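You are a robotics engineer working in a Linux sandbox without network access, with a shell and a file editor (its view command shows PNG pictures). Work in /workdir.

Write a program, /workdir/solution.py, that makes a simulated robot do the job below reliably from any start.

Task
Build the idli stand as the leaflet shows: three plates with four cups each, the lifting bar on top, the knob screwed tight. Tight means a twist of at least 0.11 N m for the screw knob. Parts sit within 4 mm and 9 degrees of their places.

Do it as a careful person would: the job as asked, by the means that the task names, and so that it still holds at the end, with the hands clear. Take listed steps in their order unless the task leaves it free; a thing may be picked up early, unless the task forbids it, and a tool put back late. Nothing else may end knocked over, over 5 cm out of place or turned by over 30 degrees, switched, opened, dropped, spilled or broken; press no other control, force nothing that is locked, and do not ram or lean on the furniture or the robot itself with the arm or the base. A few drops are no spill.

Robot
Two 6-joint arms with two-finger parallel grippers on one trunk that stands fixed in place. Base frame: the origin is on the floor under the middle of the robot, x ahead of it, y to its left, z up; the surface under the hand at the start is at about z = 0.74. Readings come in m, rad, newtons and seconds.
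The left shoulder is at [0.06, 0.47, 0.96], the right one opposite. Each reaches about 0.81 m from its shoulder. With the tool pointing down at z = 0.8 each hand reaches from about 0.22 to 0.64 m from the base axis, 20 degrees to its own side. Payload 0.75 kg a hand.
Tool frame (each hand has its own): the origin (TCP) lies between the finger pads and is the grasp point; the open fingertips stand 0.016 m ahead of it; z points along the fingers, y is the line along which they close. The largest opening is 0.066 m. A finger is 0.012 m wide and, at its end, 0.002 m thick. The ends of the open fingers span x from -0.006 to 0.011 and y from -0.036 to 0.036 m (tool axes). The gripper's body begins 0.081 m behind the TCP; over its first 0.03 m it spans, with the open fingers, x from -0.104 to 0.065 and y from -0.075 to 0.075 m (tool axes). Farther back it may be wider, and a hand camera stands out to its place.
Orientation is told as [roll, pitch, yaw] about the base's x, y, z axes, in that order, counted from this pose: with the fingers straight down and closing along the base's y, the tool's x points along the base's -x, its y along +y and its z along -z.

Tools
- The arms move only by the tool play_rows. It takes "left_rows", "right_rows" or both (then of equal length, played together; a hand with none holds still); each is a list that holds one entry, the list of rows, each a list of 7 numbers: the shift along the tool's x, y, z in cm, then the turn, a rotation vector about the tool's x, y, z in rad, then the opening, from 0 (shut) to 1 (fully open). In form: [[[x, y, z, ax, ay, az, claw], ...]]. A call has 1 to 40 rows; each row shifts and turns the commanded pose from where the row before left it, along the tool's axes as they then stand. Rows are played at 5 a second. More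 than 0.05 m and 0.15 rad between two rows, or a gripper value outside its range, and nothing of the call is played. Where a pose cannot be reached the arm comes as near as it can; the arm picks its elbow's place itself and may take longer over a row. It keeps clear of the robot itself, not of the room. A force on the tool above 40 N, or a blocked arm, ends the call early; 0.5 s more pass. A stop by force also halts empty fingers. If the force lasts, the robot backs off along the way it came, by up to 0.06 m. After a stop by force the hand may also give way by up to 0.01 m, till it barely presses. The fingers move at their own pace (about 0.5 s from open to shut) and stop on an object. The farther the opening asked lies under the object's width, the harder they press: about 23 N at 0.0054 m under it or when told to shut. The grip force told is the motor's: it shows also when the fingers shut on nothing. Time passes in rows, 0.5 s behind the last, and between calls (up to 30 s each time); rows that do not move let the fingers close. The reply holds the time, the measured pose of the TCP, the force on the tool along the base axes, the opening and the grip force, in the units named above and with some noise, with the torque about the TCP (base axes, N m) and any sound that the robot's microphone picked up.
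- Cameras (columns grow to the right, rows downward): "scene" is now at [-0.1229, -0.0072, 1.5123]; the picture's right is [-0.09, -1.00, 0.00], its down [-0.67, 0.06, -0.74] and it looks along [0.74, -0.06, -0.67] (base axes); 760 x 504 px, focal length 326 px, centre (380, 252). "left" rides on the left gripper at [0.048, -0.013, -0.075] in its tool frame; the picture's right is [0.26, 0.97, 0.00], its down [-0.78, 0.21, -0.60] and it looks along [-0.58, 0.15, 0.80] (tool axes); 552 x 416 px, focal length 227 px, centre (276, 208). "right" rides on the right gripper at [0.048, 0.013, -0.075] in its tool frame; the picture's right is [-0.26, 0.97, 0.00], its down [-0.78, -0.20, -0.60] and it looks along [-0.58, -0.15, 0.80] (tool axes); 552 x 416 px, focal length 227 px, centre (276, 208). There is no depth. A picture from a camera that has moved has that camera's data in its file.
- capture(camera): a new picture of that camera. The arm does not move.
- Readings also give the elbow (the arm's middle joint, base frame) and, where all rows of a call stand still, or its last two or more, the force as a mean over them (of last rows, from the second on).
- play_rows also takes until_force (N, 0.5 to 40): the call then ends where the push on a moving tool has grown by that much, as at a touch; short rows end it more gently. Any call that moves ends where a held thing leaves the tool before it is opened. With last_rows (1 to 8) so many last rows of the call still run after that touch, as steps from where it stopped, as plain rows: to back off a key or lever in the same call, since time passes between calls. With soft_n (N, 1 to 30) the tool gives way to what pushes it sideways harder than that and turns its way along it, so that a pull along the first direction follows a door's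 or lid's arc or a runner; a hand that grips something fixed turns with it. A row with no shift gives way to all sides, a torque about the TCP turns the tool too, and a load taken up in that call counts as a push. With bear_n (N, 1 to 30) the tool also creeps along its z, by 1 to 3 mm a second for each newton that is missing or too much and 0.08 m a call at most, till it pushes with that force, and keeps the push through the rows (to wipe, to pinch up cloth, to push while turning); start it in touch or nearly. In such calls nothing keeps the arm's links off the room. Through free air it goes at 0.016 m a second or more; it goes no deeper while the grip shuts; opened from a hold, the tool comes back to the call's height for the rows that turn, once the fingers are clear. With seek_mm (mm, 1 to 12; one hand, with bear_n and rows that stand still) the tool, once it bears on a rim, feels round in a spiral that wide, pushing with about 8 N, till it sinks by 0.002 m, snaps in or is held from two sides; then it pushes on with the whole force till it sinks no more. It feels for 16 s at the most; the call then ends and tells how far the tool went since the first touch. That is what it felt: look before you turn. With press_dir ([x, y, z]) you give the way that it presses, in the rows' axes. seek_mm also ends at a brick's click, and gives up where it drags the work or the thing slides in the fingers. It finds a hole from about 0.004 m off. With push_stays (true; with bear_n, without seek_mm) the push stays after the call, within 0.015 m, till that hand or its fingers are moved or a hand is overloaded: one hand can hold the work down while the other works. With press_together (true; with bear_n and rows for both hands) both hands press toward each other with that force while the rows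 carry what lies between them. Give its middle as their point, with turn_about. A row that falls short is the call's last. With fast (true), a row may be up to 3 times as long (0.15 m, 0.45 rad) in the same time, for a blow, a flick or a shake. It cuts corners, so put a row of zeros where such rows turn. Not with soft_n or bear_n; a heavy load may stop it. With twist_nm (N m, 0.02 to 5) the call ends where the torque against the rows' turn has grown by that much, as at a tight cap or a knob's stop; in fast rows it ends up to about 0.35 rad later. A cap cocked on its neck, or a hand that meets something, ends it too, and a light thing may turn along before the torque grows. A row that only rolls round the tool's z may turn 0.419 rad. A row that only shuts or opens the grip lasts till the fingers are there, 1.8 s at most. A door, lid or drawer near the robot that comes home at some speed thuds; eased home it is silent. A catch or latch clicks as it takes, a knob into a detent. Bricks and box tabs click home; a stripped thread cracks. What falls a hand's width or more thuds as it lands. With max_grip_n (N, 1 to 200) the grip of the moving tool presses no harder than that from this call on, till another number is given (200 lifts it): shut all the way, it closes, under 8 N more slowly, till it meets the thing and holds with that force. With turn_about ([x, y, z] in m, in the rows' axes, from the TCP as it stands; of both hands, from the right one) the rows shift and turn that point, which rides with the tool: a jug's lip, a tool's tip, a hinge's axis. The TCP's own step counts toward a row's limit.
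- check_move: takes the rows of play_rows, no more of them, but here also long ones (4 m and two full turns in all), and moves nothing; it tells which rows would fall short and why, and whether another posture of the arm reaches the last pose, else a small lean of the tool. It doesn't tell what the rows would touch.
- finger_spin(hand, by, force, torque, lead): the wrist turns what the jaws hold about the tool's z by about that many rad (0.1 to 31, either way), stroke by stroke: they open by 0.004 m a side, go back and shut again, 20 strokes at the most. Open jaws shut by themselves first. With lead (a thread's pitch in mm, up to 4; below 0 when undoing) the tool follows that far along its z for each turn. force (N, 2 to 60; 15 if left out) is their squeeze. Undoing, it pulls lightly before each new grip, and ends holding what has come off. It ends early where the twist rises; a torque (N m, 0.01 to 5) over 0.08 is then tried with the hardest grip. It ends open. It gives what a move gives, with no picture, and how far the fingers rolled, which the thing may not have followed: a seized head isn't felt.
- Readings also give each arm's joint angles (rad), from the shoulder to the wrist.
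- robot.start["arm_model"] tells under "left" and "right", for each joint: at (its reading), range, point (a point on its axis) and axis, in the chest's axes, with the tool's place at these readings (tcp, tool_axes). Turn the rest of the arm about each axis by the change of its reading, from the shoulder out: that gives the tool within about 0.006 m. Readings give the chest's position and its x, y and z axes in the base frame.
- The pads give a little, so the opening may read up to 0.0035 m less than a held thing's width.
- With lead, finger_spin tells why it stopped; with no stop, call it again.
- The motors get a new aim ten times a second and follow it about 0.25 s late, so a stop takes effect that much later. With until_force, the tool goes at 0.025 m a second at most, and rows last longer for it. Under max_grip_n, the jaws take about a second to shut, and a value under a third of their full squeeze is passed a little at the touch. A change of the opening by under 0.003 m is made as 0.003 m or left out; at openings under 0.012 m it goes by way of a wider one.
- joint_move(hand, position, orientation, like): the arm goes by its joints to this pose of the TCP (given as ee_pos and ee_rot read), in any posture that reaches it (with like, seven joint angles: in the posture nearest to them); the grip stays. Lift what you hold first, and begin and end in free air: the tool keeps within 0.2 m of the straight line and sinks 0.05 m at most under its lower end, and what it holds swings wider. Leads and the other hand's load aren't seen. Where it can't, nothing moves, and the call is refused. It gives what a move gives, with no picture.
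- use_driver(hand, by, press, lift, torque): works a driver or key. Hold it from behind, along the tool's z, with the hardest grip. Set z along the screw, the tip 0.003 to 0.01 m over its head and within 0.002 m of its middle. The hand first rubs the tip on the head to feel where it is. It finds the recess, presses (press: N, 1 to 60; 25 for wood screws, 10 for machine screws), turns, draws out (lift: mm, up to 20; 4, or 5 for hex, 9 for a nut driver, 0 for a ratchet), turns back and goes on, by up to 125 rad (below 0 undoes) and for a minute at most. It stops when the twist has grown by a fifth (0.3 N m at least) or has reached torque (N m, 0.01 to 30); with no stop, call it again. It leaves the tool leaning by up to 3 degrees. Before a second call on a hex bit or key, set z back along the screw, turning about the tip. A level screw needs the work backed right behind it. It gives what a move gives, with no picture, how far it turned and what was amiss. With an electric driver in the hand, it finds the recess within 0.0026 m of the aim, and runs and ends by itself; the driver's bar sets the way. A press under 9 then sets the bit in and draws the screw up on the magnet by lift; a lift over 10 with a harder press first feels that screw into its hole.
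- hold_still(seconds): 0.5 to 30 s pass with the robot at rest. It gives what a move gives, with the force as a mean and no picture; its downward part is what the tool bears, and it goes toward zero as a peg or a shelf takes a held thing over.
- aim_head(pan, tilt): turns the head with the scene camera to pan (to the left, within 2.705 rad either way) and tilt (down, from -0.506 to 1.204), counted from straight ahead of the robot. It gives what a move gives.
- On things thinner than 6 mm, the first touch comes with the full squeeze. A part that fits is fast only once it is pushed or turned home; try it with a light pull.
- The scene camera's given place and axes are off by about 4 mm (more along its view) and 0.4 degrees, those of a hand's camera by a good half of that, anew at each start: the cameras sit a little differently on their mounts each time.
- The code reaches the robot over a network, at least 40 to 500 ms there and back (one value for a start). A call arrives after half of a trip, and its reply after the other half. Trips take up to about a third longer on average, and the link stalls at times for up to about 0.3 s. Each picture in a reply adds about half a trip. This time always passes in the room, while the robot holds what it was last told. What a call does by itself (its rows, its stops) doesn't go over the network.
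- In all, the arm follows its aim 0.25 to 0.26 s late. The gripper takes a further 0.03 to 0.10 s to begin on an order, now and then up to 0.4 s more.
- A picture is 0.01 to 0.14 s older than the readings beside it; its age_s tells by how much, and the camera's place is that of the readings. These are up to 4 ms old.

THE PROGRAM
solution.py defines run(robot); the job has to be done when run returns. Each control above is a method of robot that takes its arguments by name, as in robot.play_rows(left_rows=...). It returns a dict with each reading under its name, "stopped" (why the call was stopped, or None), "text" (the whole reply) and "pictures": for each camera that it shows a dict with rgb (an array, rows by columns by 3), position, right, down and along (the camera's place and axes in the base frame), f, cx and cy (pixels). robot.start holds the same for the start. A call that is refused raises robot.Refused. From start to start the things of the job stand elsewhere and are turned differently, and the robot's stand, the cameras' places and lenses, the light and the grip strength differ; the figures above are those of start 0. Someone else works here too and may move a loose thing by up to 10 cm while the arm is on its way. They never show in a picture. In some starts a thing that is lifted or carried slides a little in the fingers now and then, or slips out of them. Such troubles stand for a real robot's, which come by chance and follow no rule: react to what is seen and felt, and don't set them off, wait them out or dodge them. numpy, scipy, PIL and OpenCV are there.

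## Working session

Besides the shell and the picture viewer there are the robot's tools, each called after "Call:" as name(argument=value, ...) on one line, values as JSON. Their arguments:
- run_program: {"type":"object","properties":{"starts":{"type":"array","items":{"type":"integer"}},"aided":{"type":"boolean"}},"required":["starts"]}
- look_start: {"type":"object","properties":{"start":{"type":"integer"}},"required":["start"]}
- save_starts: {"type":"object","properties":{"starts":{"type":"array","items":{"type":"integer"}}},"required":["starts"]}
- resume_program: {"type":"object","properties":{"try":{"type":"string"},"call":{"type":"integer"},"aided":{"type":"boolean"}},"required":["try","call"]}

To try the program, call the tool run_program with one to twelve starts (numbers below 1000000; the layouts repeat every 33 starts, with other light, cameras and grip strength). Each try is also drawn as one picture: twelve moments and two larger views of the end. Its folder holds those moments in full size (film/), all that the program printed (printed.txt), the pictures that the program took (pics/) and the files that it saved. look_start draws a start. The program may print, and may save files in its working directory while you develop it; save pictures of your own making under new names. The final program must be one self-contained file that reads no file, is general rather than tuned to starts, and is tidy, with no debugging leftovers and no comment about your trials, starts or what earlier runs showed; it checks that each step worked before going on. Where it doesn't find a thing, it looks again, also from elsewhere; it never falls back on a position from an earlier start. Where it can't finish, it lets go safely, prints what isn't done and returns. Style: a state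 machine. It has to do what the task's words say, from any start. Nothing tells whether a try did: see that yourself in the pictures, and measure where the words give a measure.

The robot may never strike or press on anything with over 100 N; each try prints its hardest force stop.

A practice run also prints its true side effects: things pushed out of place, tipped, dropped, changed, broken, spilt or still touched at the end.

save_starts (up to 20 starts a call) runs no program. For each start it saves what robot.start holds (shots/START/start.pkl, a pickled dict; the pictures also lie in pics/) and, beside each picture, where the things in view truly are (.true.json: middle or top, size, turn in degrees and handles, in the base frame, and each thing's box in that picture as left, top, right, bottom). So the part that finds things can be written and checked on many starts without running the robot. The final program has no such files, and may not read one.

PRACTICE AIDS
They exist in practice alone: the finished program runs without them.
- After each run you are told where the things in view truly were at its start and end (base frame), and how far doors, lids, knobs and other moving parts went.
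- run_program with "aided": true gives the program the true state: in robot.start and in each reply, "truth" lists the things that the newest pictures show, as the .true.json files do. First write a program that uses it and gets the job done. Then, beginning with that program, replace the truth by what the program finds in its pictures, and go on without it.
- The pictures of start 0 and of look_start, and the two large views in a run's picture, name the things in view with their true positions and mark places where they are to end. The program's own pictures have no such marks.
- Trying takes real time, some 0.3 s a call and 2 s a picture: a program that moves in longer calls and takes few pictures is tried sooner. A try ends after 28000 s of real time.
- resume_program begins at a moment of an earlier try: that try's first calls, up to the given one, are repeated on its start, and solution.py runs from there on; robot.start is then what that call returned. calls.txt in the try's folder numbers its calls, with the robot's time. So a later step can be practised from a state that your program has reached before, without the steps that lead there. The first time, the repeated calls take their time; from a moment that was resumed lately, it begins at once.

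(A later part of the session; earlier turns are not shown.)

```bash
cd /workdir; cat src/e_room.py src/g_plan.py
```

```text
FLAT = spread(10, 10, 0.1, 0.03, 0.03, 25)
LOOSE = spread(8, 8, 4, 10, 10, 12)
SNUG = spread(0.7, 0.7, 0.4, 1.2, 1.2, 3)
PROOF = 0.15


class Room:
    """The mats and the parts, as far as they have been seen."""

    def __init__(self):
        self.estimate, self.mats, self.front, self.back = Estimate(), [], 0.2, 0.9
        shapes = [STAND] + [PLATE] * 3 + [BAR, KNOB] + [CUP] * 12
        self.parts = [Part(self.estimate, shape) for shape in shapes]
        self.stand, self.bar, self.knob = self.parts[0], self.parts[4], self.parts[5]

    def loose(self, shape):
        return [part for part in self.parts if part.shape is shape and part.known and not part.carrier]

    def missing(self, shape):
        return [part for part in self.parts if part.shape is shape and not part.known]

    def built(self):
        """The stand and what is on it."""
        return [part for part in self.parts if part.known and part.rides_on(self.stand)]

    def solids(self, *without):
        kept = [part.solids() for part in self.parts if part.known and part not in without]
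        return np.concatenate([np.zeros((0, 8)), *kept])

    def find_mats(self, view):
        """Finds the green and the blue mat; each is kept as its least and greatest x and y."""
        xs, ys = np.arange(0.15, 0.9, 0.002), np.arange(-0.65, 0.65, 0.002)
        grid = np.stack(np.meshgrid(xs, ys, [MAT], indexing='ij'), -1)[:, :, 0]
        plan = sample(view.image, view.project(grid))
        red, green, blue = np.moveaxis(plan / np.median(plan[plan.min(2) > 130], axis=0), 2, 0)
        self.mats = []
        for mask in ((green > 1.2 * red) & (green > 1.12 * blue), (blue > 1.5 * red) & (blue > 1.15 * green)):
            mask = cv2.morphologyEx(np.uint8(mask & (green > 0.15)), cv2.MORPH_OPEN, np.ones((2, 2)))
            count, labels = cv2.connectedComponents(cv2.dilate(mask, np.ones((15, 15))))
            sizes = np.bincount(labels[mask > 0], minlength=count)
            if sizes.max() > 2000:
                i, j = np.nonzero((labels == sizes.argmax()) & (mask > 0))
                self.mats.append(np.percentile(np.c_[xs[i], ys[j]], [0.1, 99.9], axis=0))
        if len(self.mats) == 2:
            self.front, self.back = min(low[0] for low, _ in self.mats), max(high[0] for _, high in self.mats)
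        return len(self.mats) == 2

    def inside_mat(self, point):
        """How far a point lies inside a mat's edge, below zero outside."""
        return max(min(*(point[:2] - low), *(high - point[:2])) for low, high in self.mats)

    def gap_middle(self):
        return (self.mats[0][0, 1] + self.mats[1][1, 1]) / 2

    def surface(self, point):
        return np.r_[point[:2], MAT if self.inside_mat(point) > 0 else TABLE]

    def deck(self):
        """The middle of the top plate's upper face, or of that of the stand's foot."""
        return max((part.pose().p for part in self.built() if part.shape in (STAND, PLATE)), key=lambda p: p[2]) + 0.003 * UP

    def over_stand(self, point):
        return self.stand.known and np.linalg.norm((point - self.stand.pose().p)[:2]) < 0.085

    def rests(self, shape, pose):
        """Tells whether a part at this pose would lie on the table, a mat or the stand."""
        if shape is not STAND and self.over_stand(pose.p):
            return shape.lowest(pose) > self.deck()[2] - 0.022
        inside = self.inside_mat(pose.p)
        low, high = MAT if inside > shape.radius else TABLE, MAT if inside > -shape.radius else TABLE
        return low - 0.006 < shape.lowest(pose) < high + 0.006

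    def is_vacant(self, shape, pose, solids):
        """Tells whether a part could be at this pose without being in the leaflet or in another part."""
        points = pose.outer([0.15 * shape.height * UP, 0.5 * shape.height * UP])
        in_leaflet = pose.p[0] > self.back + 0.04 and abs(pose.p[1] - self.gap_middle()) < 0.16
        return not in_leaflet and (not len(solids) or clearance(points, solids).min() > 0.007)

    def accept(self, part, fit, view):
        """Takes in a good fit.  A part that isn't where it was thought to be starts anew where it is seen."""
        if not (part.known and part.take_in(fit, view, 35)):
            seen = view.camera.pose() @ view.pose.inverse() @ fit.pose
            if part is self.stand:
                seen = Pose([*seen.p[:2], TABLE], rz(seen.yaw))
            elif part.known and not part.carrier and self.rests(part.shape, part.pose()) and not self.rests(part.shape, seen):
                return False
            part.reset(part.nearest_twin(seen) if part.known else seen, FLAT if part is self.stand else LOOSE, part.carrier)
            part.known = True
            part.take_in(fit, view, 35)
        view.pose = view.camera.pose()
        if not part.proven and view.camera.carrier and fit.quality > part.shape.sure + PROOF and fit.share > 0.5:
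            part.proven = np.linalg.norm(part.pose().p - view.pose.p) < 0.3
            if part.proven and not part.carrier:
                self.ground(part)
        return True

    def ground(self, part):
        """Uses that a part which is seen to stand flat on a mat or the table does so exactly."""
        pose = part.pose()
        miss = Pose(self.surface(pose.p), rz(pose.yaw)) - pose
        if abs(self.inside_mat(pose.p)) > 0.025 and abs(miss[2]) < 0.004 and pose.tilt < 4 * DEG:
            sigmas = np.array([0.3 * MM, 0.3 * DEG, 0.3 * DEG])
            self.estimate.correct(part.slopes(pose.p)[2:5] / sigmas[:, None], miss[2:5] / sigmas, 16)

    def check(self, view, part):
        """Looks for a known part where it should be.  Tells True if it is seen, False if it is clearly not there."""
        shape, solids = part.shape, self.solids(part)
        share = view.visible(shape, part.pose(), solids)[4]
        if share < 0.25:
            return None
        fit = view.locate(shape, part.pose(), 2 * part.doubt(view.camera) + spread(1, 1, 1, 1, 1, 1), solids)
        if fit.quality > shape.sure and fit.share > 0.2 and self.accept(part, fit, view):
            return True
        return False if fit.quality < 0.55 * shape.sure * min(share / 0.6, 1) else None

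    def find_stand(self, view):
        """Looks for the stand, with all that is on it, round about its last place; tells whether it was found."""
        stack, last, solids = Stack(self.built()), self.stand.pose(), self.solids(*self.built())
        poses = [Pose(last.p + [x, y, 0], rz(last.yaw + turned * DEG))
                 for x, y in product((0, -0.08, 0.08), repeat=2) for turned in range(-40, 41, 10)]
        fits = [view.refine(stack, pose, FLAT, solids) for pose in [last, *view.scan(stack, poses, 0.04, 8)]]
        best = max(fits, key=lambda fit: fit.evidence)
        if best.quality < 0.38 or best.share < 0.4:
            return False
        if np.linalg.norm(best.pose.p - last.p) > 0.006 or abs(wrap(best.pose.yaw - last.yaw)) > 5 * DEG:
            self.stand.reset(Pose([*best.pose.p[:2], TABLE], rz(best.pose.yaw)), FLAT / 9)
        return True

    def discover(self, view, shape, low, high, tilts):
        """Looks for the parts of a shape whose places are not known, between two corners of the table."""
        missing = self.missing(shape)
        if not missing:
            return
        centres = [np.array([x, y, TABLE]) for x in np.arange(max(low[0], self.front - 0.06) + 0.04, high[0] + 0.04, 0.08)
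                   for y in np.arange(low[1] + 0.04, high[1] + 0.04, 0.08)]
        places = [centre if shape is STAND else self.surface(centre) for centre in centres
                  if not view.camera.carrier or np.linalg.norm(centre - view.pose.p) < 0.31 + shape.radius]
        fits = [fit for tilt in tilts for fit in self.candidates(view, shape, places, tilt, 2 * len(missing) + 4)]
        for fit in sorted(fits, key=lambda fit: 0.25 * (fit.pose.tilt > 0.6) - fit.evidence):
            good = fit.quality > shape.sure + 0.06 and fit.share > 0.45 and self.rests(shape, fit.pose)
            if missing and good and view.has_tone(shape, fit.pose) and self.is_vacant(shape, fit.pose, self.solids()):
                missing[0].carrier, missing[0].proven = None, False
                self.accept(missing.pop(0), fit, view)

    def discover_on_stand(self, view, shape, seats):
        """Looks for a missing part that has fallen into one of the seats (poses), or lies astray on the stand."""
        solids, deck = self.solids(), self.deck()
        poses = [shape.resting(deck + rise * UP, R) for rise in (-0.01, 0, 0.012) for tilt in (25, *shape.tilts) for R in shape.attitudes(tilt)]
        fits = [(view.locate(shape, seat, SNUG, solids), 1.3) for seat in seats]
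        fits += [(view.locate(shape, seat + 0.008 * UP, LOOSE, solids), 1) for seat in seats]
        fits += [(view.refine(shape, pose, LOOSE / 4, solids), 1) for pose in view.scan(shape, poses, 0.07, 20)]
        for fit, _ in sorted(fits, key=lambda item: -item[0].evidence * item[1]):
            middle = fit.pose.outer(shape.height / 2 * UP)
            alone = all(np.linalg.norm(part.middle() - middle) > 0.018 for part in self.parts if part.known and part.shape is shape)
            if fit.quality > shape.sure + 0.06 and fit.share > 0.4 and alone and self.rests(shape, fit.pose):
                part = self.missing(shape)[0]
                part.carrier, part.known, part.proven = None, True, True
                return part.reset(fit.pose, SNUG)

    def candidates(self, view, shape, places, tilt, count):
        """Fits of a shape that lies at a tilt (degrees) near one of the places."""
        solids, middles = self.solids(), np.zeros((0, 3))
        for pose in view.scan(shape, [shape.resting(place, R) for place in places for R in shape.attitudes(tilt)], 0.04, 30 * count):
            pose = pose if shape is STAND else self.settled(shape, pose, view)
            middle = pose.outer(shape.height / 2 * UP)
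            twins = np.sum(np.linalg.norm(middles - middle, axis=1) < 0.02)
            if len(middles) < count and twins < 3 and view.has_tone(shape, pose) and self.is_vacant(shape, pose, solids):
                middles = np.r_[middles, [middle]]
                if shape is STAND:
                    yield view.refine(shape, pose, FLAT, solids)
                elif view.camera.carrier and abs(self.inside_mat(pose.p)) < shape.radius and not twins:
                    yield view.locate(shape, pose, spread(4, 4, 3, 12, 12, 6), solids)
                else:
                    yield view.refine(shape, pose, LOOSE / 4, solids)

    def settled(self, shape, pose, view):
        """The pose moved along the line of sight till the part lies on the surface that is under it."""
        ray = pose.p - view.pose.p
        return pose + ray / ray[2] * (self.surface(pose.p)[2] - shape.lowest(pose))

# ---------------------------------------------------------------- choosing grips and places

class Grip:
    """How a kind of part is held.

    Its axis, at a height, comes to a point between the pads (tool axes, all in mm).  The tool's headings and
    leans count from the part's own axes; odd leans serve only to turn the part over.
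    """

    def __init__(self, height, pad, width, wide, narrow, force, headings, leans, odd_leans=()):
        self.width, self.wide, self.narrow, self.force = width * MM, wide * MM, narrow * MM, force
        self.point, self.pad = height * MM * UP, np.array(pad) * MM
        self.holds = [(self.hold(heading, lean), 0.12 * rank) for heading in headings for rank, lean in enumerate(leans)]
        self.odd_holds = [(self.hold(0, lean), 1.) for lean in odd_leans]

    def hold(self, heading, lean):
        """The tool's pose in the part's axes."""
        R = tool_axes(heading * DEG, lean * DEG)
        return Pose(self.point - R @ self.pad, R)


OVER = [sign * lean for lean in range(65, 180, 15) for sign in (1, -1)]
GRIPS = {STAND: Grip(65, (3, 0, 2), 10, 56, 56, 30, (0,), (57, 62)),
         PLATE: Grip(38, (3, 0, 7), 22, 56, 46, 30, range(0, 90, 10), (55, 50)),
         CUP: Grip(26.5, (3, 0, 12.5), 49, 66, 59, 18, (0,), (40, 32, 48, 24, 55, 15, -30, -20, -40, 5, -8, -48), OVER),
         BAR: Grip(8.5, (3, 0, 12.5), 23.4, 50, 40, 20, (0, -8, 8), (35, 25, 45, 15, 52)),
         KNOB: Grip(17, (0, 0, 10), 32, 58, 48, 18, (0,), (30, 20, 40, 10, 50, 0, -15, -30, -45), OVER)}
SEAT_LIMITS = {PLATE: (3.5, 3.5, 4, 20), CUP: (3.5, 2.8, 7, 1), BAR: (3.5, 4, 12, 20), KNOB: (4, 9, 15, 1)}
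TIP, SHOULDER = 202 * MM, 183 * MM
NO_WAY = -np.inf


def twins(shape, pose):
    """The poses in which a part looks the same as in this one."""
    return [Pose(pose.p, pose.R @ rz(angle)) for angle in np.arange(0, 6.2, shape.period or 15 * DEG)]


def backed(tool):
    """The pose from which the fingers come to a grip, and to which they leave it."""
    return tool + (0.018 * UP - 0.05 * tool.axis)


def strain(q):
    """How awkward a posture is: near the straight arm, near the straight wrist, or much twisted."""
    return 2.5 * max(0.8 - q[2], 0) + 3 * max(0.55 - q[4], 0) + 0.12 * (q[3] ** 2 + 0.5 * q[5] ** 2)


def merit(arm, tool, gap, rise, solids, least):
    """How well the open fingers get to and from this pose, and how well they rise from it."""
    raised = [tool + height * UP for height in np.linspace(0.007, rise, 2 + int(rise / 0.05))]
    postures = []
    for pose in (tool, *raised, tool + (backed(tool).p - tool.p) / 2, backed(tool)):
        postures.append(arm.posture(pose, 0.04))
        if postures[-1] is None or np.abs(postures[-1] - postures[0]).max() > 1.3:
            return NO_WAY
    rooms = []
    for q in postures:
        rooms.append(arm.room_at(q, solids, gap))
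        if rooms[-1] < least:
            return NO_WAY
    return min(*rooms[1:], 9 * MM) / (4 * MM) - max(map(strain, postures))


class Seat:
    """A place on the stand, or in the plate of another seat, and the part that sits there."""

    def __init__(self, room, shape, step, place, under=None):
        self.room, self.shape, self.step, self.under, self.part = room, shape, step, under, None
        self.local = Pose(MM * np.array(place))
        self.rise = 0.045 if under else TIP + 0.012 - self.local.p[2]

    def carrier(self):
        return self.under.part if self.under else self.room.stand

    def pose(self):
        return self.carrier().pose() @ self.local

    def goals(self):
        """The poses, in the carrier's axes, in which a part sits right."""
        return twins(STAND if self.shape is BAR else self.shape, self.local)

    def miss(self, part):
        """How far (m) aside, how far in height, and by what tilt a part is from sitting here."""
        pose = self.pose().inverse() @ part.pose()
        return np.linalg.norm(pose.p[:2]), pose.p[2], pose.tilt

    def suits(self, part):
        askew = abs(wrap(part.pose().yaw - self.pose().yaw, np.pi / 2)) if self.shape.period else 0
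        return (np.abs([*self.miss(part), askew]) < SEAT_LIMITS[self.shape] * np.array([MM, MM, DEG, DEG])).all()

    def fill(self, part):
        """Notes that the part sits here.  One on the post is known to be in line with it."""
        self.part = part
        if self.under:
            part.reset(self.pose(), SNUG, self.carrier())
        else:
            place = self.pose().p if self.shape is not KNOB else np.r_[self.pose().p[:2], part.pose().p[2]]
            part.reset(Pose(place, rz(part.pose().yaw)), spread(0.3, 0.3, 0.6, 0.3, 0.3, 1), self.room.stand)


def leaflet(room):
    """The seats in the leaflet's order."""
    seats = []
    for tier in range(3):
        plate = Seat(room, PLATE, 2 + 2 * tier, (0, 0, 26 + 50 * tier))
        seats += [plate] + [Seat(room, CUP, 3 + 2 * tier, hole - 14.5 * UP, plate) for hole in HOLES]
    return seats + [Seat(room, BAR, 8, (0, 0, 176)), Seat(room, KNOB, 9, (0, 0, 194))]


class Plan:
    """Which arm takes which part with which hold, and where to: onto a seat or else to one of the goals."""

    def __init__(self, arm, part, hold, tool, goals, seat, worth):
        self.arm, self.part, self.hold, self.tool = arm, part, hold, tool
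        self.goals, self.seat, self.worth = goals, seat, worth
        self.origin, self.goal, self.tries = part.pose(), None, 0


def lift_of(shape):
    return 0.07 if shape is PLATE else 0.055


def rated(arm, part, tools, gap, rise, least=1 * MM):
    """Worth, posture and number of those of the tool's poses that will do."""
    solids = arm.room.solids(part)
    worths = [merit(arm, tool, gap, rise, solids, least) for tool in tools]
    return [(worth, arm.posture(tools[k]), k) for k, worth in enumerate(worths) if worth > NO_WAY]


def swing(a, b):
    """The cost of going from one posture to another with a part in the hand."""
    return 0.25 * np.abs(a - b)[3:].sum()


def shunned(part, tool):
    """The cost of a grip that is like those which have failed on this part."""
    return sum(2 * np.exp(-(np.linalg.norm((tool - failed)[3:]) / 0.4) ** 2) for failed in part.failed_grips)


def best_plan(arm, part, holds, goals, rise, seat=None):
    """The best plan that brings a part to one of the goals, or None."""
    best, grip = None, GRIPS[part.shape]
    for hold, cost in sorted(holds, key=lambda item: item[1]):
        if best and best.worth > 3.6 - cost:
            break
        tools = [twin @ hold for twin in twins(part.shape, part.pose())]
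        picks = rated(arm, part, tools, grip.wide, lift_of(part.shape))
        places = rated(arm, part, [goal @ hold for goal in goals], grip.narrow, rise) if picks else []
        for (first, a, k), (second, b, _) in product(picks, places):
            worth = first + second - cost - swing(a, b) - shunned(part, tools[k])
            if not best or worth > best.worth:
                best = Plan(arm, part, hold, tools[k], goals, seat, worth)
    return best


def slide_plan(arm, stand, spot):
    """The best plan that draws the stand straight to a spot, its post's flats between the pads, or None."""
    best, grip, solids = None, GRIPS[STAND], arm.room.solids(stand)
    for (hold, cost), askew in product(grip.holds, (0, 12, -12, 22, -22)):
        tools = [twin @ Pose(R=rz(askew * DEG)) @ hold for twin in twins(STAND, stand.pose())]
        ends = [twin @ Pose(R=rz(turned * DEG)) @ hold for twin in twins(STAND, spot) for turned in (0, 7, -7)]
        for (first, a, k), (second, b, end) in product(rated(arm, stand, tools, grip.wide, 0.008),
                                                       rated(arm, stand, ends, grip.narrow, 0.008)):
            worth = first + second - cost - swing(a, b) - abs(askew) / 12 - 0.4 * (end % 3 > 0)
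            legs = (not best or worth > best.worth) and arm.trace([ends[end]], a)
            if legs and min(arm.room_at(q, solids, grip.width) for q in legs[0]) > 0.006:
                best = Plan(arm, stand, hold, tools[k], [ends[end]], None, worth)
    return best


def work_spots(room, shoulder):
    """Poses for the stand between the mats, best first, from which the arm at shoulder reaches all over it."""
    def room_on(way):
        return np.minimum(clearance(way + 0.01 * UP, solids) - 0.075, [-room.inside_mat(p) - 0.07 for p in way])

    start, solids, spots = room.stand.pose().p, room.solids(*room.built()), []
    for x, y in product(np.arange(max(room.front + 0.02, 0.3), 0.5, 0.01), np.arange(-0.2, 0.1, 0.005)):
        spot = np.array([x, y, TABLE])
        reach = np.linalg.norm((spot - shoulder)[:2])
        if 0.45 < reach < 0.56:
            rooms = room_on(np.linspace(start, spot, 8))
            if rooms[-1] > 0.004 and rooms.min() > min(rooms[0] - 0.001, 0.002):
                worth = (min(rooms[-1], 0.03) + min(rooms.min(), 0.01) + 0.4 * min(x - room.front, 0.06) + 0.3 * min(x, 0.35)
                         - 1.2 * max(reach - 0.535, 0.48 - reach, 0))
                spots.append((worth, Pose(spot, rz(bearing(spot - shoulder)))))
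    return [pose for _, pose in sorted(spots, key=lambda item: -item[0])]


def free_spots(room, part, shoulder, reach):
    """Flat places clear of all other things, nearest to a distance from a shoulder first."""
    solids, radius = room.solids(part), part.shape.radius
    spots = [room.surface(np.array([x, y])) for x in np.arange(room.front + radius, 0.62, 0.03) for y in np.arange(-0.42, 0.42, 0.03)]
    spots = [spot for spot in spots if abs(room.inside_mat(spot)) > radius + 0.005
             and clearance(spot[None] + 0.02 * UP, solids)[0] > radius + 0.03
             and np.linalg.norm(spot - room.stand.pose().p) > radius + 0.13]
    return sorted(spots, key=lambda spot: abs(np.linalg.norm((spot - shoulder)[:2]) - reach) + 0.2 * np.linalg.norm(spot - part.pose().p))
```

```bash
cd /workdir; cat src/f_arm.py
```

```text
# ---------------------------------------------------------------- moving an arm

class Trouble(Exception):
    """A step has not worked out."""


@lru_cache(maxsize=64)
def hand_balls(sign, gap):
    """Balls (x, y, z, radius in tool axes) that stand for the fingers and, after them, the gripper's body."""
    cuts = [(16, -1.5, 7.5, 0, 2), (8, -4, 9, 0.7, 4.5), (-2, -7.5, 11.5, 1.6, 8), (-14, -11.5, 14.5, 2.7, 13),
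            (-27, -16, 17.5, 4, 18), (-40, -20, 21, 5, 23), (-52, -25, 27, 6, 26), (-68, -27, 19, 7, 26)]
    tips = [[x, side * (y + gap / 2 / MM), z, 0] for z, *ends in cuts
            for x in np.linspace(*ends[:2], 2 + int(ends[1] - ends[0]) // 12) for y in ends[2:] for side in (1, -1)]
    body = ([[x, y, -95, 15] for x in (-9, 9) for y in np.linspace(-63, 63, 8)]
            + [[x, y, z, 18] for x in (-89, -70) for y in (-10, 10) for z in (-114, -124)]
            + [[-42, 0, -126, 16], [55, 13 * sign, -85, 14], [35, 10 * sign, -92, 9],
               [0, 0, -125, 30], [0, 0, -160, 32], [0, 0, -200, 38]])
    return MM * np.array(tips + body)


def eased(count):
    """Shares of a way for count rows: it starts gently and ends more gently still."""
    t = np.arange(1, count + 1) / count
    speeds = np.minimum(np.minimum(t * count / 2, 1), ((1 - t) * count / 3.5 + 0.25) ** 2)
    return np.cumsum(speeds) / speeds.sum()


class Arm:
    """Brings a tool to true poses, making up for the joints' errors, sag and friction."""

    STIFFNESS = np.array([43, 265, 227, 10.4, 37, 10.4])
    SIGHT = unit(np.array([-0.24, 0, 0.97]))

    def __init__(self, robot, side, room):
        self.robot, self.side, self.room = robot, side, room
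        self.chain = Chain(side)
        self.wrist = Wrist(room.estimate, self.chain, np.delete(robot.start[side + '_joint angles'], 2))
        self.mount = self.told_pose(robot.start).inverse() @ picture_pose(robot.start['pictures'][side])
        self.camera = Camera(room.estimate, self.mount, spread(1.6, 1.6, 1.6, 0.22, 0.22, 0.22), self.wrist)
        self.command, self.way, self.learnt = self.wrist.q, np.zeros(6), np.zeros((2, 6))
        self.held, self.width, self.opening = None, 0., 0.066
        self.aligned, self.in_step, self.aim = False, False, self.command
        self.home = Pose([0.27, -0.45 * self.chain.sign, 1.08], tool_axes(0, 0))
        self.sense(robot.start)

    # ------------------------------------------------------------ readings

    def told_pose(self, reply):
        return Pose(reply[self.side + '_ee_pos'], Rotation.from_euler('xyz', reply[self.side + '_ee_rot']).as_matrix() @ DOWN)

    def follow(self, q, told):
        """Sets the joint readings to those near q that agree best with the told pose of the tool."""
        weighted = self.chain.jacobian(q).T * np.repeat([1e2, 10], 3)
        self.wrist.q = q + np.linalg.solve(weighted @ self.chain.jacobian(q) + 0.3 * np.eye(6),
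                                           weighted @ (told - self.chain.pose(q)))

    def sense(self, reply):
        self.follow(np.delete(reply[self.side + '_joint angles'], 2), self.told_pose(reply))
        self.gap = self.camera.gap = reply[self.side + '_finger_gap']
        self.force, self.torque = np.array(reply[self.side + '_ft_force']), np.array(reply[self.side + '_wrist_torque'])
        return reply

    def pose(self):
        return self.wrist.pose()

    def picture(self):
        picture = self.robot.capture(camera=self.side)['pictures'][self.side]
        self.follow(self.wrist.q, picture_pose(picture) @ self.mount.inverse())
        self.wrist.age()
        view = View(picture, self.camera)
        if not self.aligned:
            self.align(view)
        return view

    def align(self, view):
        """Gets a first idea of the joints' zero errors by laying all known parts onto a picture."""
        seen = [view.visible(part.shape, part.pose(), self.room.solids(part)) for part in self.room.parts if part.known]
        points, pixels, normals, weights = (np.concatenate([edges[k] for edges in seen]) for k in range(4))
        if len(points) > 60:
            some, span = slice(None, None, 1 + len(points) // 400), self.wrist.span
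            slopes = -view.slopes(points[some], view.pose.p) @ self.wrist.slopes(view.pose.p)[:, span]
            doubt = self.room.estimate.covariance[span, span] + np.diag(np.r_[[0] * 10, 6e-3, 6e-3, 0, [0] * 6] ** 2)
            self.wrist.adjust(view.best_shifts(pixels[some], normals[some], weights[some], slopes, doubt, 4)[0])
            view.pose, self.aligned = self.camera.pose(), True

    # ------------------------------------------------------------ planning

    def posture(self, pose, spare=0.):
        """Joint readings for a true pose, well within the joints' ranges and off the straight arm, or None."""
        q = self.wrist.reading(pose)
        low, high = np.array([-2.2, -1.6, 0.42, -2.7, 0.25, -2.9]), np.array([2.2, 1.18, 2.95, 2.7, 2.1, 2.9])
        return q if q is not None and (q > low + spare).all() and (q < high - spare).all() else None

    def viewpoint(self, point, R, distance):
        """The tool's pose with these axes from which the camera sees a point clear of the fingers."""
        return Pose(point - R @ (distance * self.SIGHT + self.mount.p), R)

    def trace(self, poses, start=None, straight=True):
        """Legs (arrays of joint readings) through the poses, or None where one is out of reach."""
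        q, legs = self.wrist.q if start is None else start, []
        for pose in poses:
            here, end = self.wrist.pose(q), self.posture(pose)
            if end is None:
                return None
            twist = pose - here
            shares = np.linspace(0, 1, 3 + int(np.linalg.norm(twist[:3]) / 0.012 + np.abs(end - q).max() / 0.1))
            between = [self.wrist.reading(here.moved(s * twist)) if straight else q + s * (end - q) for s in shares[1:-1]]
            if any(step is None for step in between):
                return None
            leg = np.array([q, *between, end])
            if np.abs(np.diff(leg, axis=0)).max() > 0.35 or leg[:, 4].min() < min(0.2, q[4]) or leg[:, 2].min() < min(0.36, q[2]):
                return None
            legs.append(leg)
            q = end
        return legs

    def room_at(self, q, solids, gap, load=()):
        """The least distance of arm, fingers and the load's balls from the solids, the room and the robot."""
        tool, joints, _ = self.chain.links(q + self.wrist.slack(q))
        balls = np.concatenate([hand_balls(self.chain.sign, round(gap, 3)), np.reshape(load, (-1, 4))])
        points = np.r_[(tool + self.wrist.errors[10:13]).outer(balls[:, :3]), np.linspace(joints[2], joints[3], 8)]
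        radii = np.r_[balls[:, 3], [0.036] * 8]
        x, y, z = points.T
        ground = np.full(len(points), TABLE)
        for low, high in self.room.mats:
            ground[((points[:, :2] > low - 0.006) & (points[:, :2] < high + 0.006)).all(1)] = MAT
        platform = np.hypot(np.maximum(x - 0.195, 0), np.maximum(z - 0.848, 0))
        turret = np.maximum(np.hypot(x - 0.06, np.abs(y) - 0.47) - 0.08, z - 1.02)
        leaflet = np.maximum(self.room.back + 0.055 + 0.2 * (z - TABLE) - x, np.abs(y - self.room.gap_middle()) - 0.22)
        distances = np.minimum.reduce([z - ground, y + 0.6, platform, turret, leaflet]) - radii
        reach = np.linalg.norm(solids[:, None, :3] - points[::6], axis=2).min(1) - np.hypot(solids[:, 6], solids[:, 7])
        near = solids[reach < 0.1]
        return min(distances.min(), (clearance(points, near) - radii).min()) if len(near) else distances.min()

    def load_balls(self, shape, local):
        """Balls in tool axes along the rims of a part that is held at the local pose."""
        rims = [ring(r, z, 6 + int(r / 0.004), 0, x, y)[:, :3] for x, y, r, *ends in shape.solids for z in ends]
        points = local.outer(np.concatenate(rims))
        return np.c_[points, np.zeros(len(points))]

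    def is_clear(self, legs, margin):
        """Tells whether a way keeps the margin, or near its ends at least the room that there is."""
        path, solids = np.concatenate(legs), self.room.solids(self.held)
        load = self.load_balls(self.held.shape, self.held.local) if self.held else ()
        places = np.array([self.chain.pose(q).p for q in path])
        needed = np.full(len(path), margin)
        for end in (0, -1):
            there = self.room_at(path[end], solids, self.gap, load) - 1.5 * MM
            needed = np.minimum(needed, there + 0.12 * np.linalg.norm(places - places[end], axis=1))
        order = np.argsort(np.arange(len(path)) % 4, kind='stable')
        return all(self.room_at(path[k], solids, self.gap, load) > needed[k] for k in order)

    def detours(self, goal):
        """Lists of poses by way of which the goal may be reached, the likeliest first."""
        here, random = self.pose(), np.random.default_rng(0)
        yield []
        for height in (0, 0.83, 0.87, 0.92, 0.98, 1.03):
            level = max(height, here.p[2], goal.p[2])
            yield [pose + (level - pose.p[2]) * UP for pose in (here, goal) if level > pose.p[2] + 0.01]
        for attempt in range(400):
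            vias = []
            for pose, share in ((here, 0.3), (goal, 0.7)):
                place = pose.p + random.choice([0, share]) * (goal.p + here.p - 2 * pose.p) / 2
                place = place + random.normal(0, 0.015 + attempt / 5000, 3)
                place[2] = max(here.p[2], goal.p[2]) + random.uniform(-0.02, 0.04 + attempt / 2000)
                vias.append(Pose(place, rz(random.normal(0, 0.1 + attempt / 300)) @ pose.R))
            middle = vias[0].moved((vias[1] - vias[0]) / 2)
            middle = Pose(middle.p + random.normal(0, 0.05, 3) * [1, 1, 0], rz(random.uniform(-np.pi, np.pi)) @ goal.R)
            yield vias if attempt % 2 else [vias[0], middle, vias[1]]

    def route(self, goal):
        for vias in self.detours(goal):
            legs = self.trace([*vias, goal], straight=self.held is not None)
            if legs and self.is_clear(legs, 0.018):
                return legs
        return None

    # ------------------------------------------------------------ moving

    def lag(self, q):
        """Command minus reading for each joint: while it turns backward, and while it turns forward."""
        own = self.chain.torques(q, 0)
        shoulder, roll = own[1] - 6, -20 * own[3]
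        table = [[-4, -36 - 3.8 * shoulder, -17, roll - 3, -4, -4], [3, -2 - 1.3 * shoulder, 1, roll + 3, 5, 4]]
        return 1e-3 * np.array(table) - (self.chain.torques(q, self.wrist.load) - own) / self.STIFFNESS + self.learnt

    def timed(self, leg, step):
        """The readings to aim at, row by row, for a leg that is to be run at step (m) a row."""
        places = np.array([self.chain.pose(q).p for q in leg])
        rows = np.maximum(np.linalg.norm(np.diff(places, axis=0), axis=1) / step,
                          np.abs(np.diff(leg, axis=0)).max(1) / min(0.1, 6 * step))
        marks = np.r_[0, np.cumsum(rows + 1e-9)]
        return np.array([np.interp(eased(3 + int(marks[-1] + 0.5)) * marks[-1], marks, joint) for joint in leg.T]).T

    def rows(self, aims):
        """Rows for play_rows that bring the joints to these readings, and the command and way after each."""
        way, last, pose, rows, states = self.way, self.wrist.q, self.chain.pose(self.command), [], []
        for q in aims:
            way, last = np.clip(way + (q - last) / 0.0008, -1, 1), q
            backward, forward = self.lag(q)
            command = q + backward + (forward - backward) * (way + 1) / 2
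            goal = self.chain.pose(command)
            twist = goal - pose
            count = 1 + int(max(np.linalg.norm(twist[:3]) / 0.048, np.linalg.norm(twist[3:]) / 0.145))
            for _ in range(count):
                step = both(pose.R.T) @ twist / count
                rows.append([*(100 * step[:3]).tolist(), *step[3:].tolist(), self.opening / 0.066])
                states.append((command, way))
                pose = pose.moved(twist / count)
        return rows, states

    def play(self, legs, step, free):
        """Runs the legs.  In free air the arm's lag is learnt on the way."""
        rows, states = self.rows(np.concatenate([self.timed(leg, step) for leg in legs]))
        for first in range(0, len(rows), 40):
            reply = self.sense(self.robot.play_rows(**{self.side + '_rows': [rows[first:first + 40]]}))
            self.command, self.way = states[min(first + 40, len(rows)) - 1]
            if reply['stopped'] or any('out of reach' in key for key in reply):
                self.lose_step()
                raise Trouble(f"the {self.side} arm was stopped: {reply['stopped'] or 'out of reach'}")
        backward, forward = self.lag(self.wrist.q)
        self.aim, lag = legs[-1][-1], self.command - self.wrist.q
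        if free:
            miss = np.clip(lag - np.where(self.way > 0, forward, backward), -0.01, 0.01) * (np.abs(self.way) > 0.99)
            self.learnt += (0.3 if step > 0.012 else 0.7) * miss * [self.way < 0, self.way > 0]
            backward, forward = self.lag(self.wrist.q)
        self.way = np.clip(2 * (lag - backward) / np.maximum(forward - backward, 0.002) - 1, -1, 1)

    def move(self, poses, step=0.012, free=True, pressing=False):
        """Goes straight through the poses; when pressing, from where it last aimed and not from where it is."""
        legs = self.trace(poses, self.aim if pressing else None)
        if legs is None:
            raise Trouble(f'the {self.side} arm cannot reach')
        self.play(legs, step, free and not pressing)

    def travel(self, *goals):
        """Goes through free air to the first of the poses to which there is a way, and tells its number."""
        if not self.in_step:
            self.jump(self.wrist.q + self.lag(self.wrist.q).mean(0))
        for number, goal in enumerate(goals):
            legs = self.route(goal)
            if legs:
                self.play(legs, 0.022 if self.held else 0.035, True)
                return number
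        raise Trouble(f'the {self.side} arm finds no free way')

    def settle(self, goal, within=1.2 * MM):
        """Corrects the tool's pose in free air till it is within a distance of the goal."""
        for _ in range(4):
            miss = goal - self.pose()
            if np.linalg.norm(miss[:3] * [1, 1, 0.6]) < within and np.linalg.norm(miss[3:]) < within / 0.1:
                return
            self.move([goal], 0.004)

    def withdraw(self):
        """Takes the tool a little way from whatever it may touch."""
        here, solids = self.pose(), self.room.solids(self.held)
        ways = [0.018 * UP - 0.05 * here.axis, 0.05 * UP, 0.03 * unit(self.chain.shoulder - here.p) + 0.02 * UP]
        ways = [legs for legs in (self.trace([here + way]) for way in ways[self.held is not None:]) if legs]
        if ways:
            self.play(max(ways, key=lambda legs: sum(min(self.room_at(q, solids, self.gap), 0.01) for q in legs[0][1:5])), 0.008, False)

    def sink(self):
        """Goes straight down till the tool or its load touches something."""
        row = [*(-0.6 * self.pose().R[2]).tolist(), 0, 0, 0, self.opening / 0.066]
        self.sense(self.robot.play_rows(**{self.side + '_rows': [[row] * 40]}, until_force=6))
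        self.lose_step()

    def park(self):
        if np.linalg.norm(self.pose().p - self.home.p) > 0.05:
            self.travel(self.home)

    def roll(self, angle, step, **options):
        """Turns the tool about its own axis; tells whether the turn was stopped."""
        count = 1 + int(abs(angle) / step)
        rows = [[0.] * 5 + [angle / count, self.opening / 0.066]] * count
        reply = self.sense(self.robot.play_rows(**{self.side + '_rows': [rows]}, **options))
        self.command = self.command + self.chain.sign * angle * np.eye(6)[5]
        self.way[5] = self.chain.sign * np.sign(angle)
        if reply['stopped']:
            self.lose_step()
        return reply['stopped']

    def lose_step(self):
        """Notes that the robot has set the command by itself, to about where the tool is."""
        self.command, self.way, self.in_step = self.wrist.q, np.zeros(6), False

    def jump(self, q):
        """Goes by the joints, in free air, to a known command."""
        pose = self.chain.pose(q)
        self.sense(self.robot.joint_move(hand=self.side, position=pose.p.tolist(), like=np.insert(q, 2, 0).tolist(),
                                         orientation=Rotation.from_matrix(pose.R @ DOWN).as_euler('xyz').tolist()))
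        self.command, self.way, self.in_step = q, np.zeros(6), True

    # ------------------------------------------------------------ the fingers

    def grip(self, opening, **options):
        self.opening = opening
        self.sense(self.robot.play_rows(**{self.side + '_rows': [[[0.] * 6 + [opening / 0.066]] * 2]}, **options))

    def play_in_fingers(self, amount):
        """Covariance of a held part's pose; the pads leave it free to slide along them and to swing."""
        axes = both(self.pose().R)
        return amount ** 2 * axes @ spread(1.5, 0.4, 1.5, 1, 3, 1) @ axes.T

    def take(self, part, pose):
        """Notes that the fingers have closed on a part, which is now near this pose."""
        self.held, self.wrist.load, self.width = part, part.shape.mass, self.gap
        part.reset(pose, self.play_in_fingers(1.2), self.wrist)

    def holds(self):
        return self.held is not None and self.gap > 0.6 * self.width

    def drop(self):
        """Notes that the held part is no longer held."""
        part, pose = self.held, self.held.pose()
        self.held, self.wrist.load = None, 0.
        part.reset(pose, spread(2, 2, 2, 4, 4, 4))

    def tool_for(self, pose):
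        """The tool's pose that brings the held part to this pose."""
        return pose @ self.held.local.inverse()
```

```bash
cd /workdir; sed -n 1,290p src/h_job.py
```

```text
# ---------------------------------------------------------------- the job

TABLE_AREA = {STAND: ((0.25, -0.2), (0.7, 0.15)), PLATE: ((0.22, -0.05), (0.78, 0.58)), BAR: ((0.22, -0.05), (0.72, 0.55)),
              KNOB: ((0.22, -0.05), (0.72, 0.55)), CUP: ((0.2, -0.58), (0.82, 0.06))}
OVERVIEWS = {'left': ((-0.03, 0, 0, 5), (0.1, -0.08, -35, 20), (0.1, 0.12, 40, 20), (-0.06, 0.05, 60, 5), (-0.14, -0.08, 20, 0)),
             'right': ((0, 0, 0, 10), (-0.11, -0.1, -40, 0), (-0.1, 0.08, 30, 5), (0.17, 0.1, -10, 25), (0.14, -0.12, 35, 20))}
SIDEWAYS = ((30, 35), (-30, 35), (0, 45), (30, 50), (-30, 50), (0, 20))
MOST_STEPS, MOST_TROUBLES = 700, 25
STROKE = 2.6


class Job:
    """The state machine.  Each state is a method that returns the next state, or None at the end."""

    def __init__(self, robot):
        self.robot, self.room = robot, Room()
        self.left, self.right = Arm(robot, 'left', self.room), Arm(robot, 'right', self.room)
        self.seats, self.stand = leaflet(self.room), self.room.stand
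        self.arm, self.plan, self.head, self.lookouts = self.left, None, None, None
        self.steps = self.troubles = self.tours = self.slides = self.strokes = 0
        self.tight = False

    def run(self):
        state = self.begin
        while state:
            self.steps += 1
            if self.steps > MOST_STEPS or self.troubles > MOST_TROUBLES:
                state = self.finish
            try:
                state = state()
            except (Trouble, self.robot.Refused) as trouble:
                print(f'{state.__name__}: {trouble}')
                self.troubles += 1
                state = None if state == self.finish else self.recover

    # ------------------------------------------------------------ looking

    def use(self, arm):
        """Makes room for this arm by parking the other."""
        if arm is not self.arm:
            self.arm.park()
        self.arm = arm
        return arm

    def scene(self):
        """Takes a picture with the head's camera."""
        picture = self.robot.capture(camera='scene')['pictures']['scene']
        self.head = self.head or Camera(self.room.estimate, picture_pose(picture), spread(5, 5, 7, 0.45, 0.45, 0.45))
        return View(picture, self.head)

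    def look(self):
        """Takes a picture with the working arm and checks all parts in it; tells which were seen."""
        self.view, seen, gone = self.arm.picture(), set(), set()
        distances = {part: np.linalg.norm(part.middle() - self.view.pose.p) for part in self.room.parts if part.known}
        for part in sorted(distances, key=lambda part: distances[part] / part.shape.radius):
            found = self.room.check(self.view, part) if distances[part] < 0.4 else None
            if found:
                seen.add(part)
            elif found is False and part is not self.arm.held and distances[part] < 0.28:
                gone.add(part)
        built = set(self.room.built())
        if gone & built and not seen & built:
            self.stand.proven = False
        for part in sorted(gone - built, key=distances.get):
            part.known = False
            self.room.discover(self.view, part.shape, part.pose().p - 0.13, part.pose().p + 0.13, part.shape.tilts)
        return seen

    def look_at(self, arm, point, distance, ways=((0, 10), (35, 20), (-35, 20), (30, 35), (-30, 35), (30, 50), (-30, 50))):
        """Looks at a point from the first free one of the ways (turn and lean, degrees); None if none is free."""
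        for swing, lean in ways:
            R = tool_axes(bearing(point - arm.chain.shoulder) + swing * DEG, lean * DEG)
            pose = arm.viewpoint(point, R, distance)
            q = arm.posture(pose, 0.04)
            if q is not None and arm.room_at(q, self.room.solids(), arm.gap) > 0.025:
                self.use(arm).travel(pose)
                return self.look()
        return None

    def nearer_arm(self, point):
        return self.left if point[1] > self.stand.pose().p[1] else self.right

    def discover_around(self, point, half=0.18, anywhere=True):
        for shape, (low, high) in TABLE_AREA.items():
            low, high = ((0.2, -0.6), (0.85, 0.6)) if anywhere else (low, high)
            self.room.discover(self.view, shape, np.maximum(point[:2] - half, low), np.minimum(point[:2] + half, high),
                               shape.tilts if anywhere else shape.tilts[:2])

    def discover_on_stand(self):
        due = self.due()
        if due and self.stand.known and self.room.missing(due[0].shape):
            self.room.discover_on_stand(self.view, due[0].shape, [seat.pose() for seat in due])

    def overviews(self):
        for arm, mat in zip((self.left, self.right), self.room.mats):
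            for dx, dy, swing, lean in OVERVIEWS[arm.side]:
                yield arm, np.r_[mat.mean(0) + [dx, dy], MAT], ((swing, lean), (swing / 2, lean + 12), (0, 0))

    # ------------------------------------------------------------ states: finding things

    def begin(self):
        """Takes both hands out of the scene camera's way."""
        self.robot.play_rows(left_rows=[[[1, 0, -3, 0, 0, 0, 1]] * 3])
        for arm in (self.left, self.right):
            arm.jump(arm.chain.solve(arm.home))
        self.robot.aim_head(pan=0., tilt=0.85)
        return self.survey

    def survey(self):
        """Finds the mats and the parts, and calibrates both arms on them."""
        scene = self.scene()
        if not self.room.find_mats(scene):
            raise Trouble('the mats are not to be seen')
        for shape, (low, high) in TABLE_AREA.items():
            self.room.discover(scene, shape, low, high, (0,))
        for arm, point, ways in self.overviews():
            if self.look_at(arm, point, 0.27, ways) is not None:
                self.discover_around(point, 0.22, anywhere=False)
        scene.pose = self.head.pose()
        self.room.find_mats(scene)
        return self.choose

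    def search(self):
        """Has a closer look at a doubtful part, or looks from one more place for the missing ones."""
        for part in self.room.parts:
            if part.known and not part.proven:
                point = part.middle()
                self.look_at(self.nearer_arm(point), point, 0.2)
                if not part.proven:
                    part.known = False
                    self.room.discover(self.view, part.shape, point - 0.04, point + 0.04, part.shape.tilts)
                    part.proven = part.known
                return self.choose
        if not next(self.lookouts, False):
            self.lookouts, self.tours = None, self.tours + 1
        return self.choose

    def find_stand(self):
        """Looks for the stand, which may have been moved, first from afar and then from near by."""
        self.arm.park()
        self.room.find_stand(self.scene())
        for arm in (self.right, self.left):
            if self.look_at(arm, self.stand.middle() - 0.03 * UP, 0.28) is not None and self.room.find_stand(self.view):
                self.look()
                for part in self.room.built():
                    part.proven = True
                return self.choose
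        self.stand.known = len(self.room.built()) > 1
        raise Trouble('the stand is not to be seen')

    def tour(self):
        """Looks for the missing parts, one picture at a time: where they were, on the stand, from above, all over."""
        for part in self.room.parts:
            if not part.known and part.pose().p.any() and not self.room.over_stand(part.pose().p):
                point = self.room.surface(part.pose().p)
                if self.look_at(self.nearer_arm(point), point, 0.27) is not None:
                    self.discover_around(point)
                yield True
        for arm, swing in product((self.right, self.left), (0, 40) if len(self.due()) < 2 or self.seats[0].part else ()):
            if self.stand.known and self.look_at(arm, self.room.deck(), 0.22, ((swing, 30), (-swing, 35), (swing, 45))) is not None:
                self.discover_on_stand()
                self.discover_around(self.stand.pose().p)
            yield True
        self.arm.park()
        scene = self.scene()
        for shape in TABLE_AREA:
            self.room.discover(scene, shape, (0.2, -0.58), (0.82, 0.58), shape.tilts)
        yield True
        side = -1 if self.room.missing(CUP) else 1
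        for y, dx in product((0.25, 0.42, 0.08, -0.08, -0.25, -0.42), (0.03, 0.18, 0.33)):
            point = np.array([self.room.front + dx, side * y, MAT]) + 0.05 * toward(2.4 * self.tours) * (self.tours > 0)
            if self.look_at(self.nearer_arm(point), point, 0.27) is not None:
                self.discover_around(point)
            yield True

    # ------------------------------------------------------------ states: planning

    def due(self):
        """The empty seats of the first step that is not done."""
        empty = [seat for seat in self.seats if not seat.part]
        return [seat for seat in empty if seat.step == empty[0].step]

    def choose(self):
        """Decides on the next step."""
        if len(self.room.mats) < 2:
            return self.survey
        if self.stand.known and not self.stand.proven:
            return self.find_stand
        for seat in self.due():
            for part in self.room.loose(seat.shape):
                if part.proven and seat.suits(part):
                    seat.fill(part)
        due, parts = self.due(), self.room.parts
        lacking = not self.stand.known or bool(due) and not self.room.loose(due[0].shape)
        if any(part.known and not part.proven for part in parts) or not all(part.known for part in parts) and self.tours < 1 + 2 * lacking:
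            self.lookouts = self.lookouts or self.tour()
            return self.search
        self.lookouts, self.tours = None, 0 if all(part.known for part in parts) else self.tours
        if lacking:
            return self.finish
        if not due:
            return self.inspect if self.tight else self.tighten
        self.plan = None
        if self.slides < 4 and not self.stand_is_handy():
            self.plan = self.plan_slide()
        self.plan = self.plan or self.plan_part(max(due, key=lambda seat: np.linalg.norm(seat.pose().p - self.right.chain.shoulder)))
        return self.fetch

    def stand_is_handy(self):
        """Tells whether the right hand can work all over the stand; one that is begun is moved only at need."""
        pose, leeway = self.stand.pose(), len(self.room.built()) > 1
        away = (pose.p - self.right.chain.shoulder)[:2]
        square = abs(wrap(pose.yaw - bearing(away), np.pi / 2)) < 14 * DEG
        return 0.44 < np.linalg.norm(away) < 0.566 + 0.012 * leeway and (square or leeway)

    def plan_slide(self):
        for spot in work_spots(self.room, self.right.chain.shoulder)[:30:3]:
            plans = [plan for plan in (slide_plan(arm, self.stand, spot) for arm in (self.right, self.left)) if plan]
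            if plans:
                return max(plans, key=lambda plan: plan.worth)
        return None

    def plan_part(self, seat):
        """Plans to bring a part to the seat, or else to a place from which that can be done."""
        arm, grip = self.right if seat.shape is CUP else self.left, GRIPS[seat.shape]
        parts = sorted(self.room.loose(seat.shape), key=lambda part: np.linalg.norm(part.pose().p - self.stand.pose().p))
        parts = [part for part in parts if self.room.over_stand(part.middle())] or parts
        goals, plans = [seat.carrier().pose() @ goal for goal in seat.goals()], []
        for part in parts:
            plans += filter(None, [best_plan(arm, part, grip.holds, goals, seat.rise, seat)])
            if plans and max(plan.worth for plan in plans) > 2.5:
                break
        if plans:
            return max(plans, key=lambda plan: plan.worth)
        for tilt in seat.shape.tilts[:2]:
            for part in parts:
                for helper in (arm, self.left if arm is self.right else self.right):
                    for spot in free_spots(self.room, part, arm.chain.shoulder, 0.42)[:12:4]:
                        goals = [seat.shape.resting(spot, rz(k * np.pi / 6) @ ry(way * DEG)) for k in range(12) for way in {tilt, -tilt}]
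                        plan = best_plan(helper, part, grip.holds + grip.odd_holds, goals, lift_of(seat.shape))
                        if plan:
                            return plan
        raise Trouble(f'no way to bring a {seat.shape.name} to its place')

    # ------------------------------------------------------------ states: handling

    def fetch(self):
        """Goes to the part, looks at it again and closes the fingers on it."""
        plan, grip = self.plan, GRIPS[self.plan.part.shape]
        arm, part = self.use(plan.arm), plan.part
        arm.opening, before, within = grip.wide, part.pose(), part.pose().inverse() @ plan.tool
        arm.travel(backed(plan.tool))
        if part not in self.look():
            part.proven = False
            raise Trouble(f'the {part.shape.name} is not where it was')
        if np.linalg.norm(part.pose().p - before.p) > 0.008:
            raise Trouble(f'the {part.shape.name} has shifted')
        tool = part.pose() @ within
        arm.move([tool + (backed(tool).p - tool.p) * 0.4, tool], 0.008)
        arm.settle(tool, 2 * MM)
        arm.grip(0, max_grip_n=grip.force)
        if abs(arm.gap - grip.width) > 0.005:
            part.proven = False
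            raise Trouble(f'the fingers have closed to {arm.gap / MM:.0f} mm on the {part.shape.name}')
        if part is self.stand:
            return self.slide
        pose = tool @ plan.hold.inverse()
        arm.take(part, pose + -arm.pose().inner(pose.outer(grip.point))[1] * arm.pose().R[:, 1])
        arm.move([arm.pose() + lift_of(part.shape) * UP])
        return self.carry

    def slide(self):
        """Draws the stand over the table to its work spot."""
        arm, plan = self.arm, self.plan
        self.slides += 1
        tool = plan.goals[0] + 0.003 * UP
        arm.move([tool], 0.008, free=False)
        arm.move([tool + (tool.p - arm.pose().p) * [0.7, 0.7, 0]], 0.004, pressing=True)
        pose = arm.pose() @ plan.hold.inverse()
        self.stand.reset(Pose([*pose.p[:2], TABLE], rz(pose.yaw)), spread(4, 4, 0.1, 0.03, 0.03, 4))
        arm.grip(GRIPS[STAND].narrow)
        arm.move([backed(arm.pose())])
        self.stand.proven = self.stand in self.look()
        for arm in (self.right, self.left):
            for swing in (35, -35):
                self.look_at(arm, self.stand.middle() + 0.02 * UP, 0.18, ((swing, 45), (swing, 35)))
        return self.choose

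    def look_at_held(self):
```

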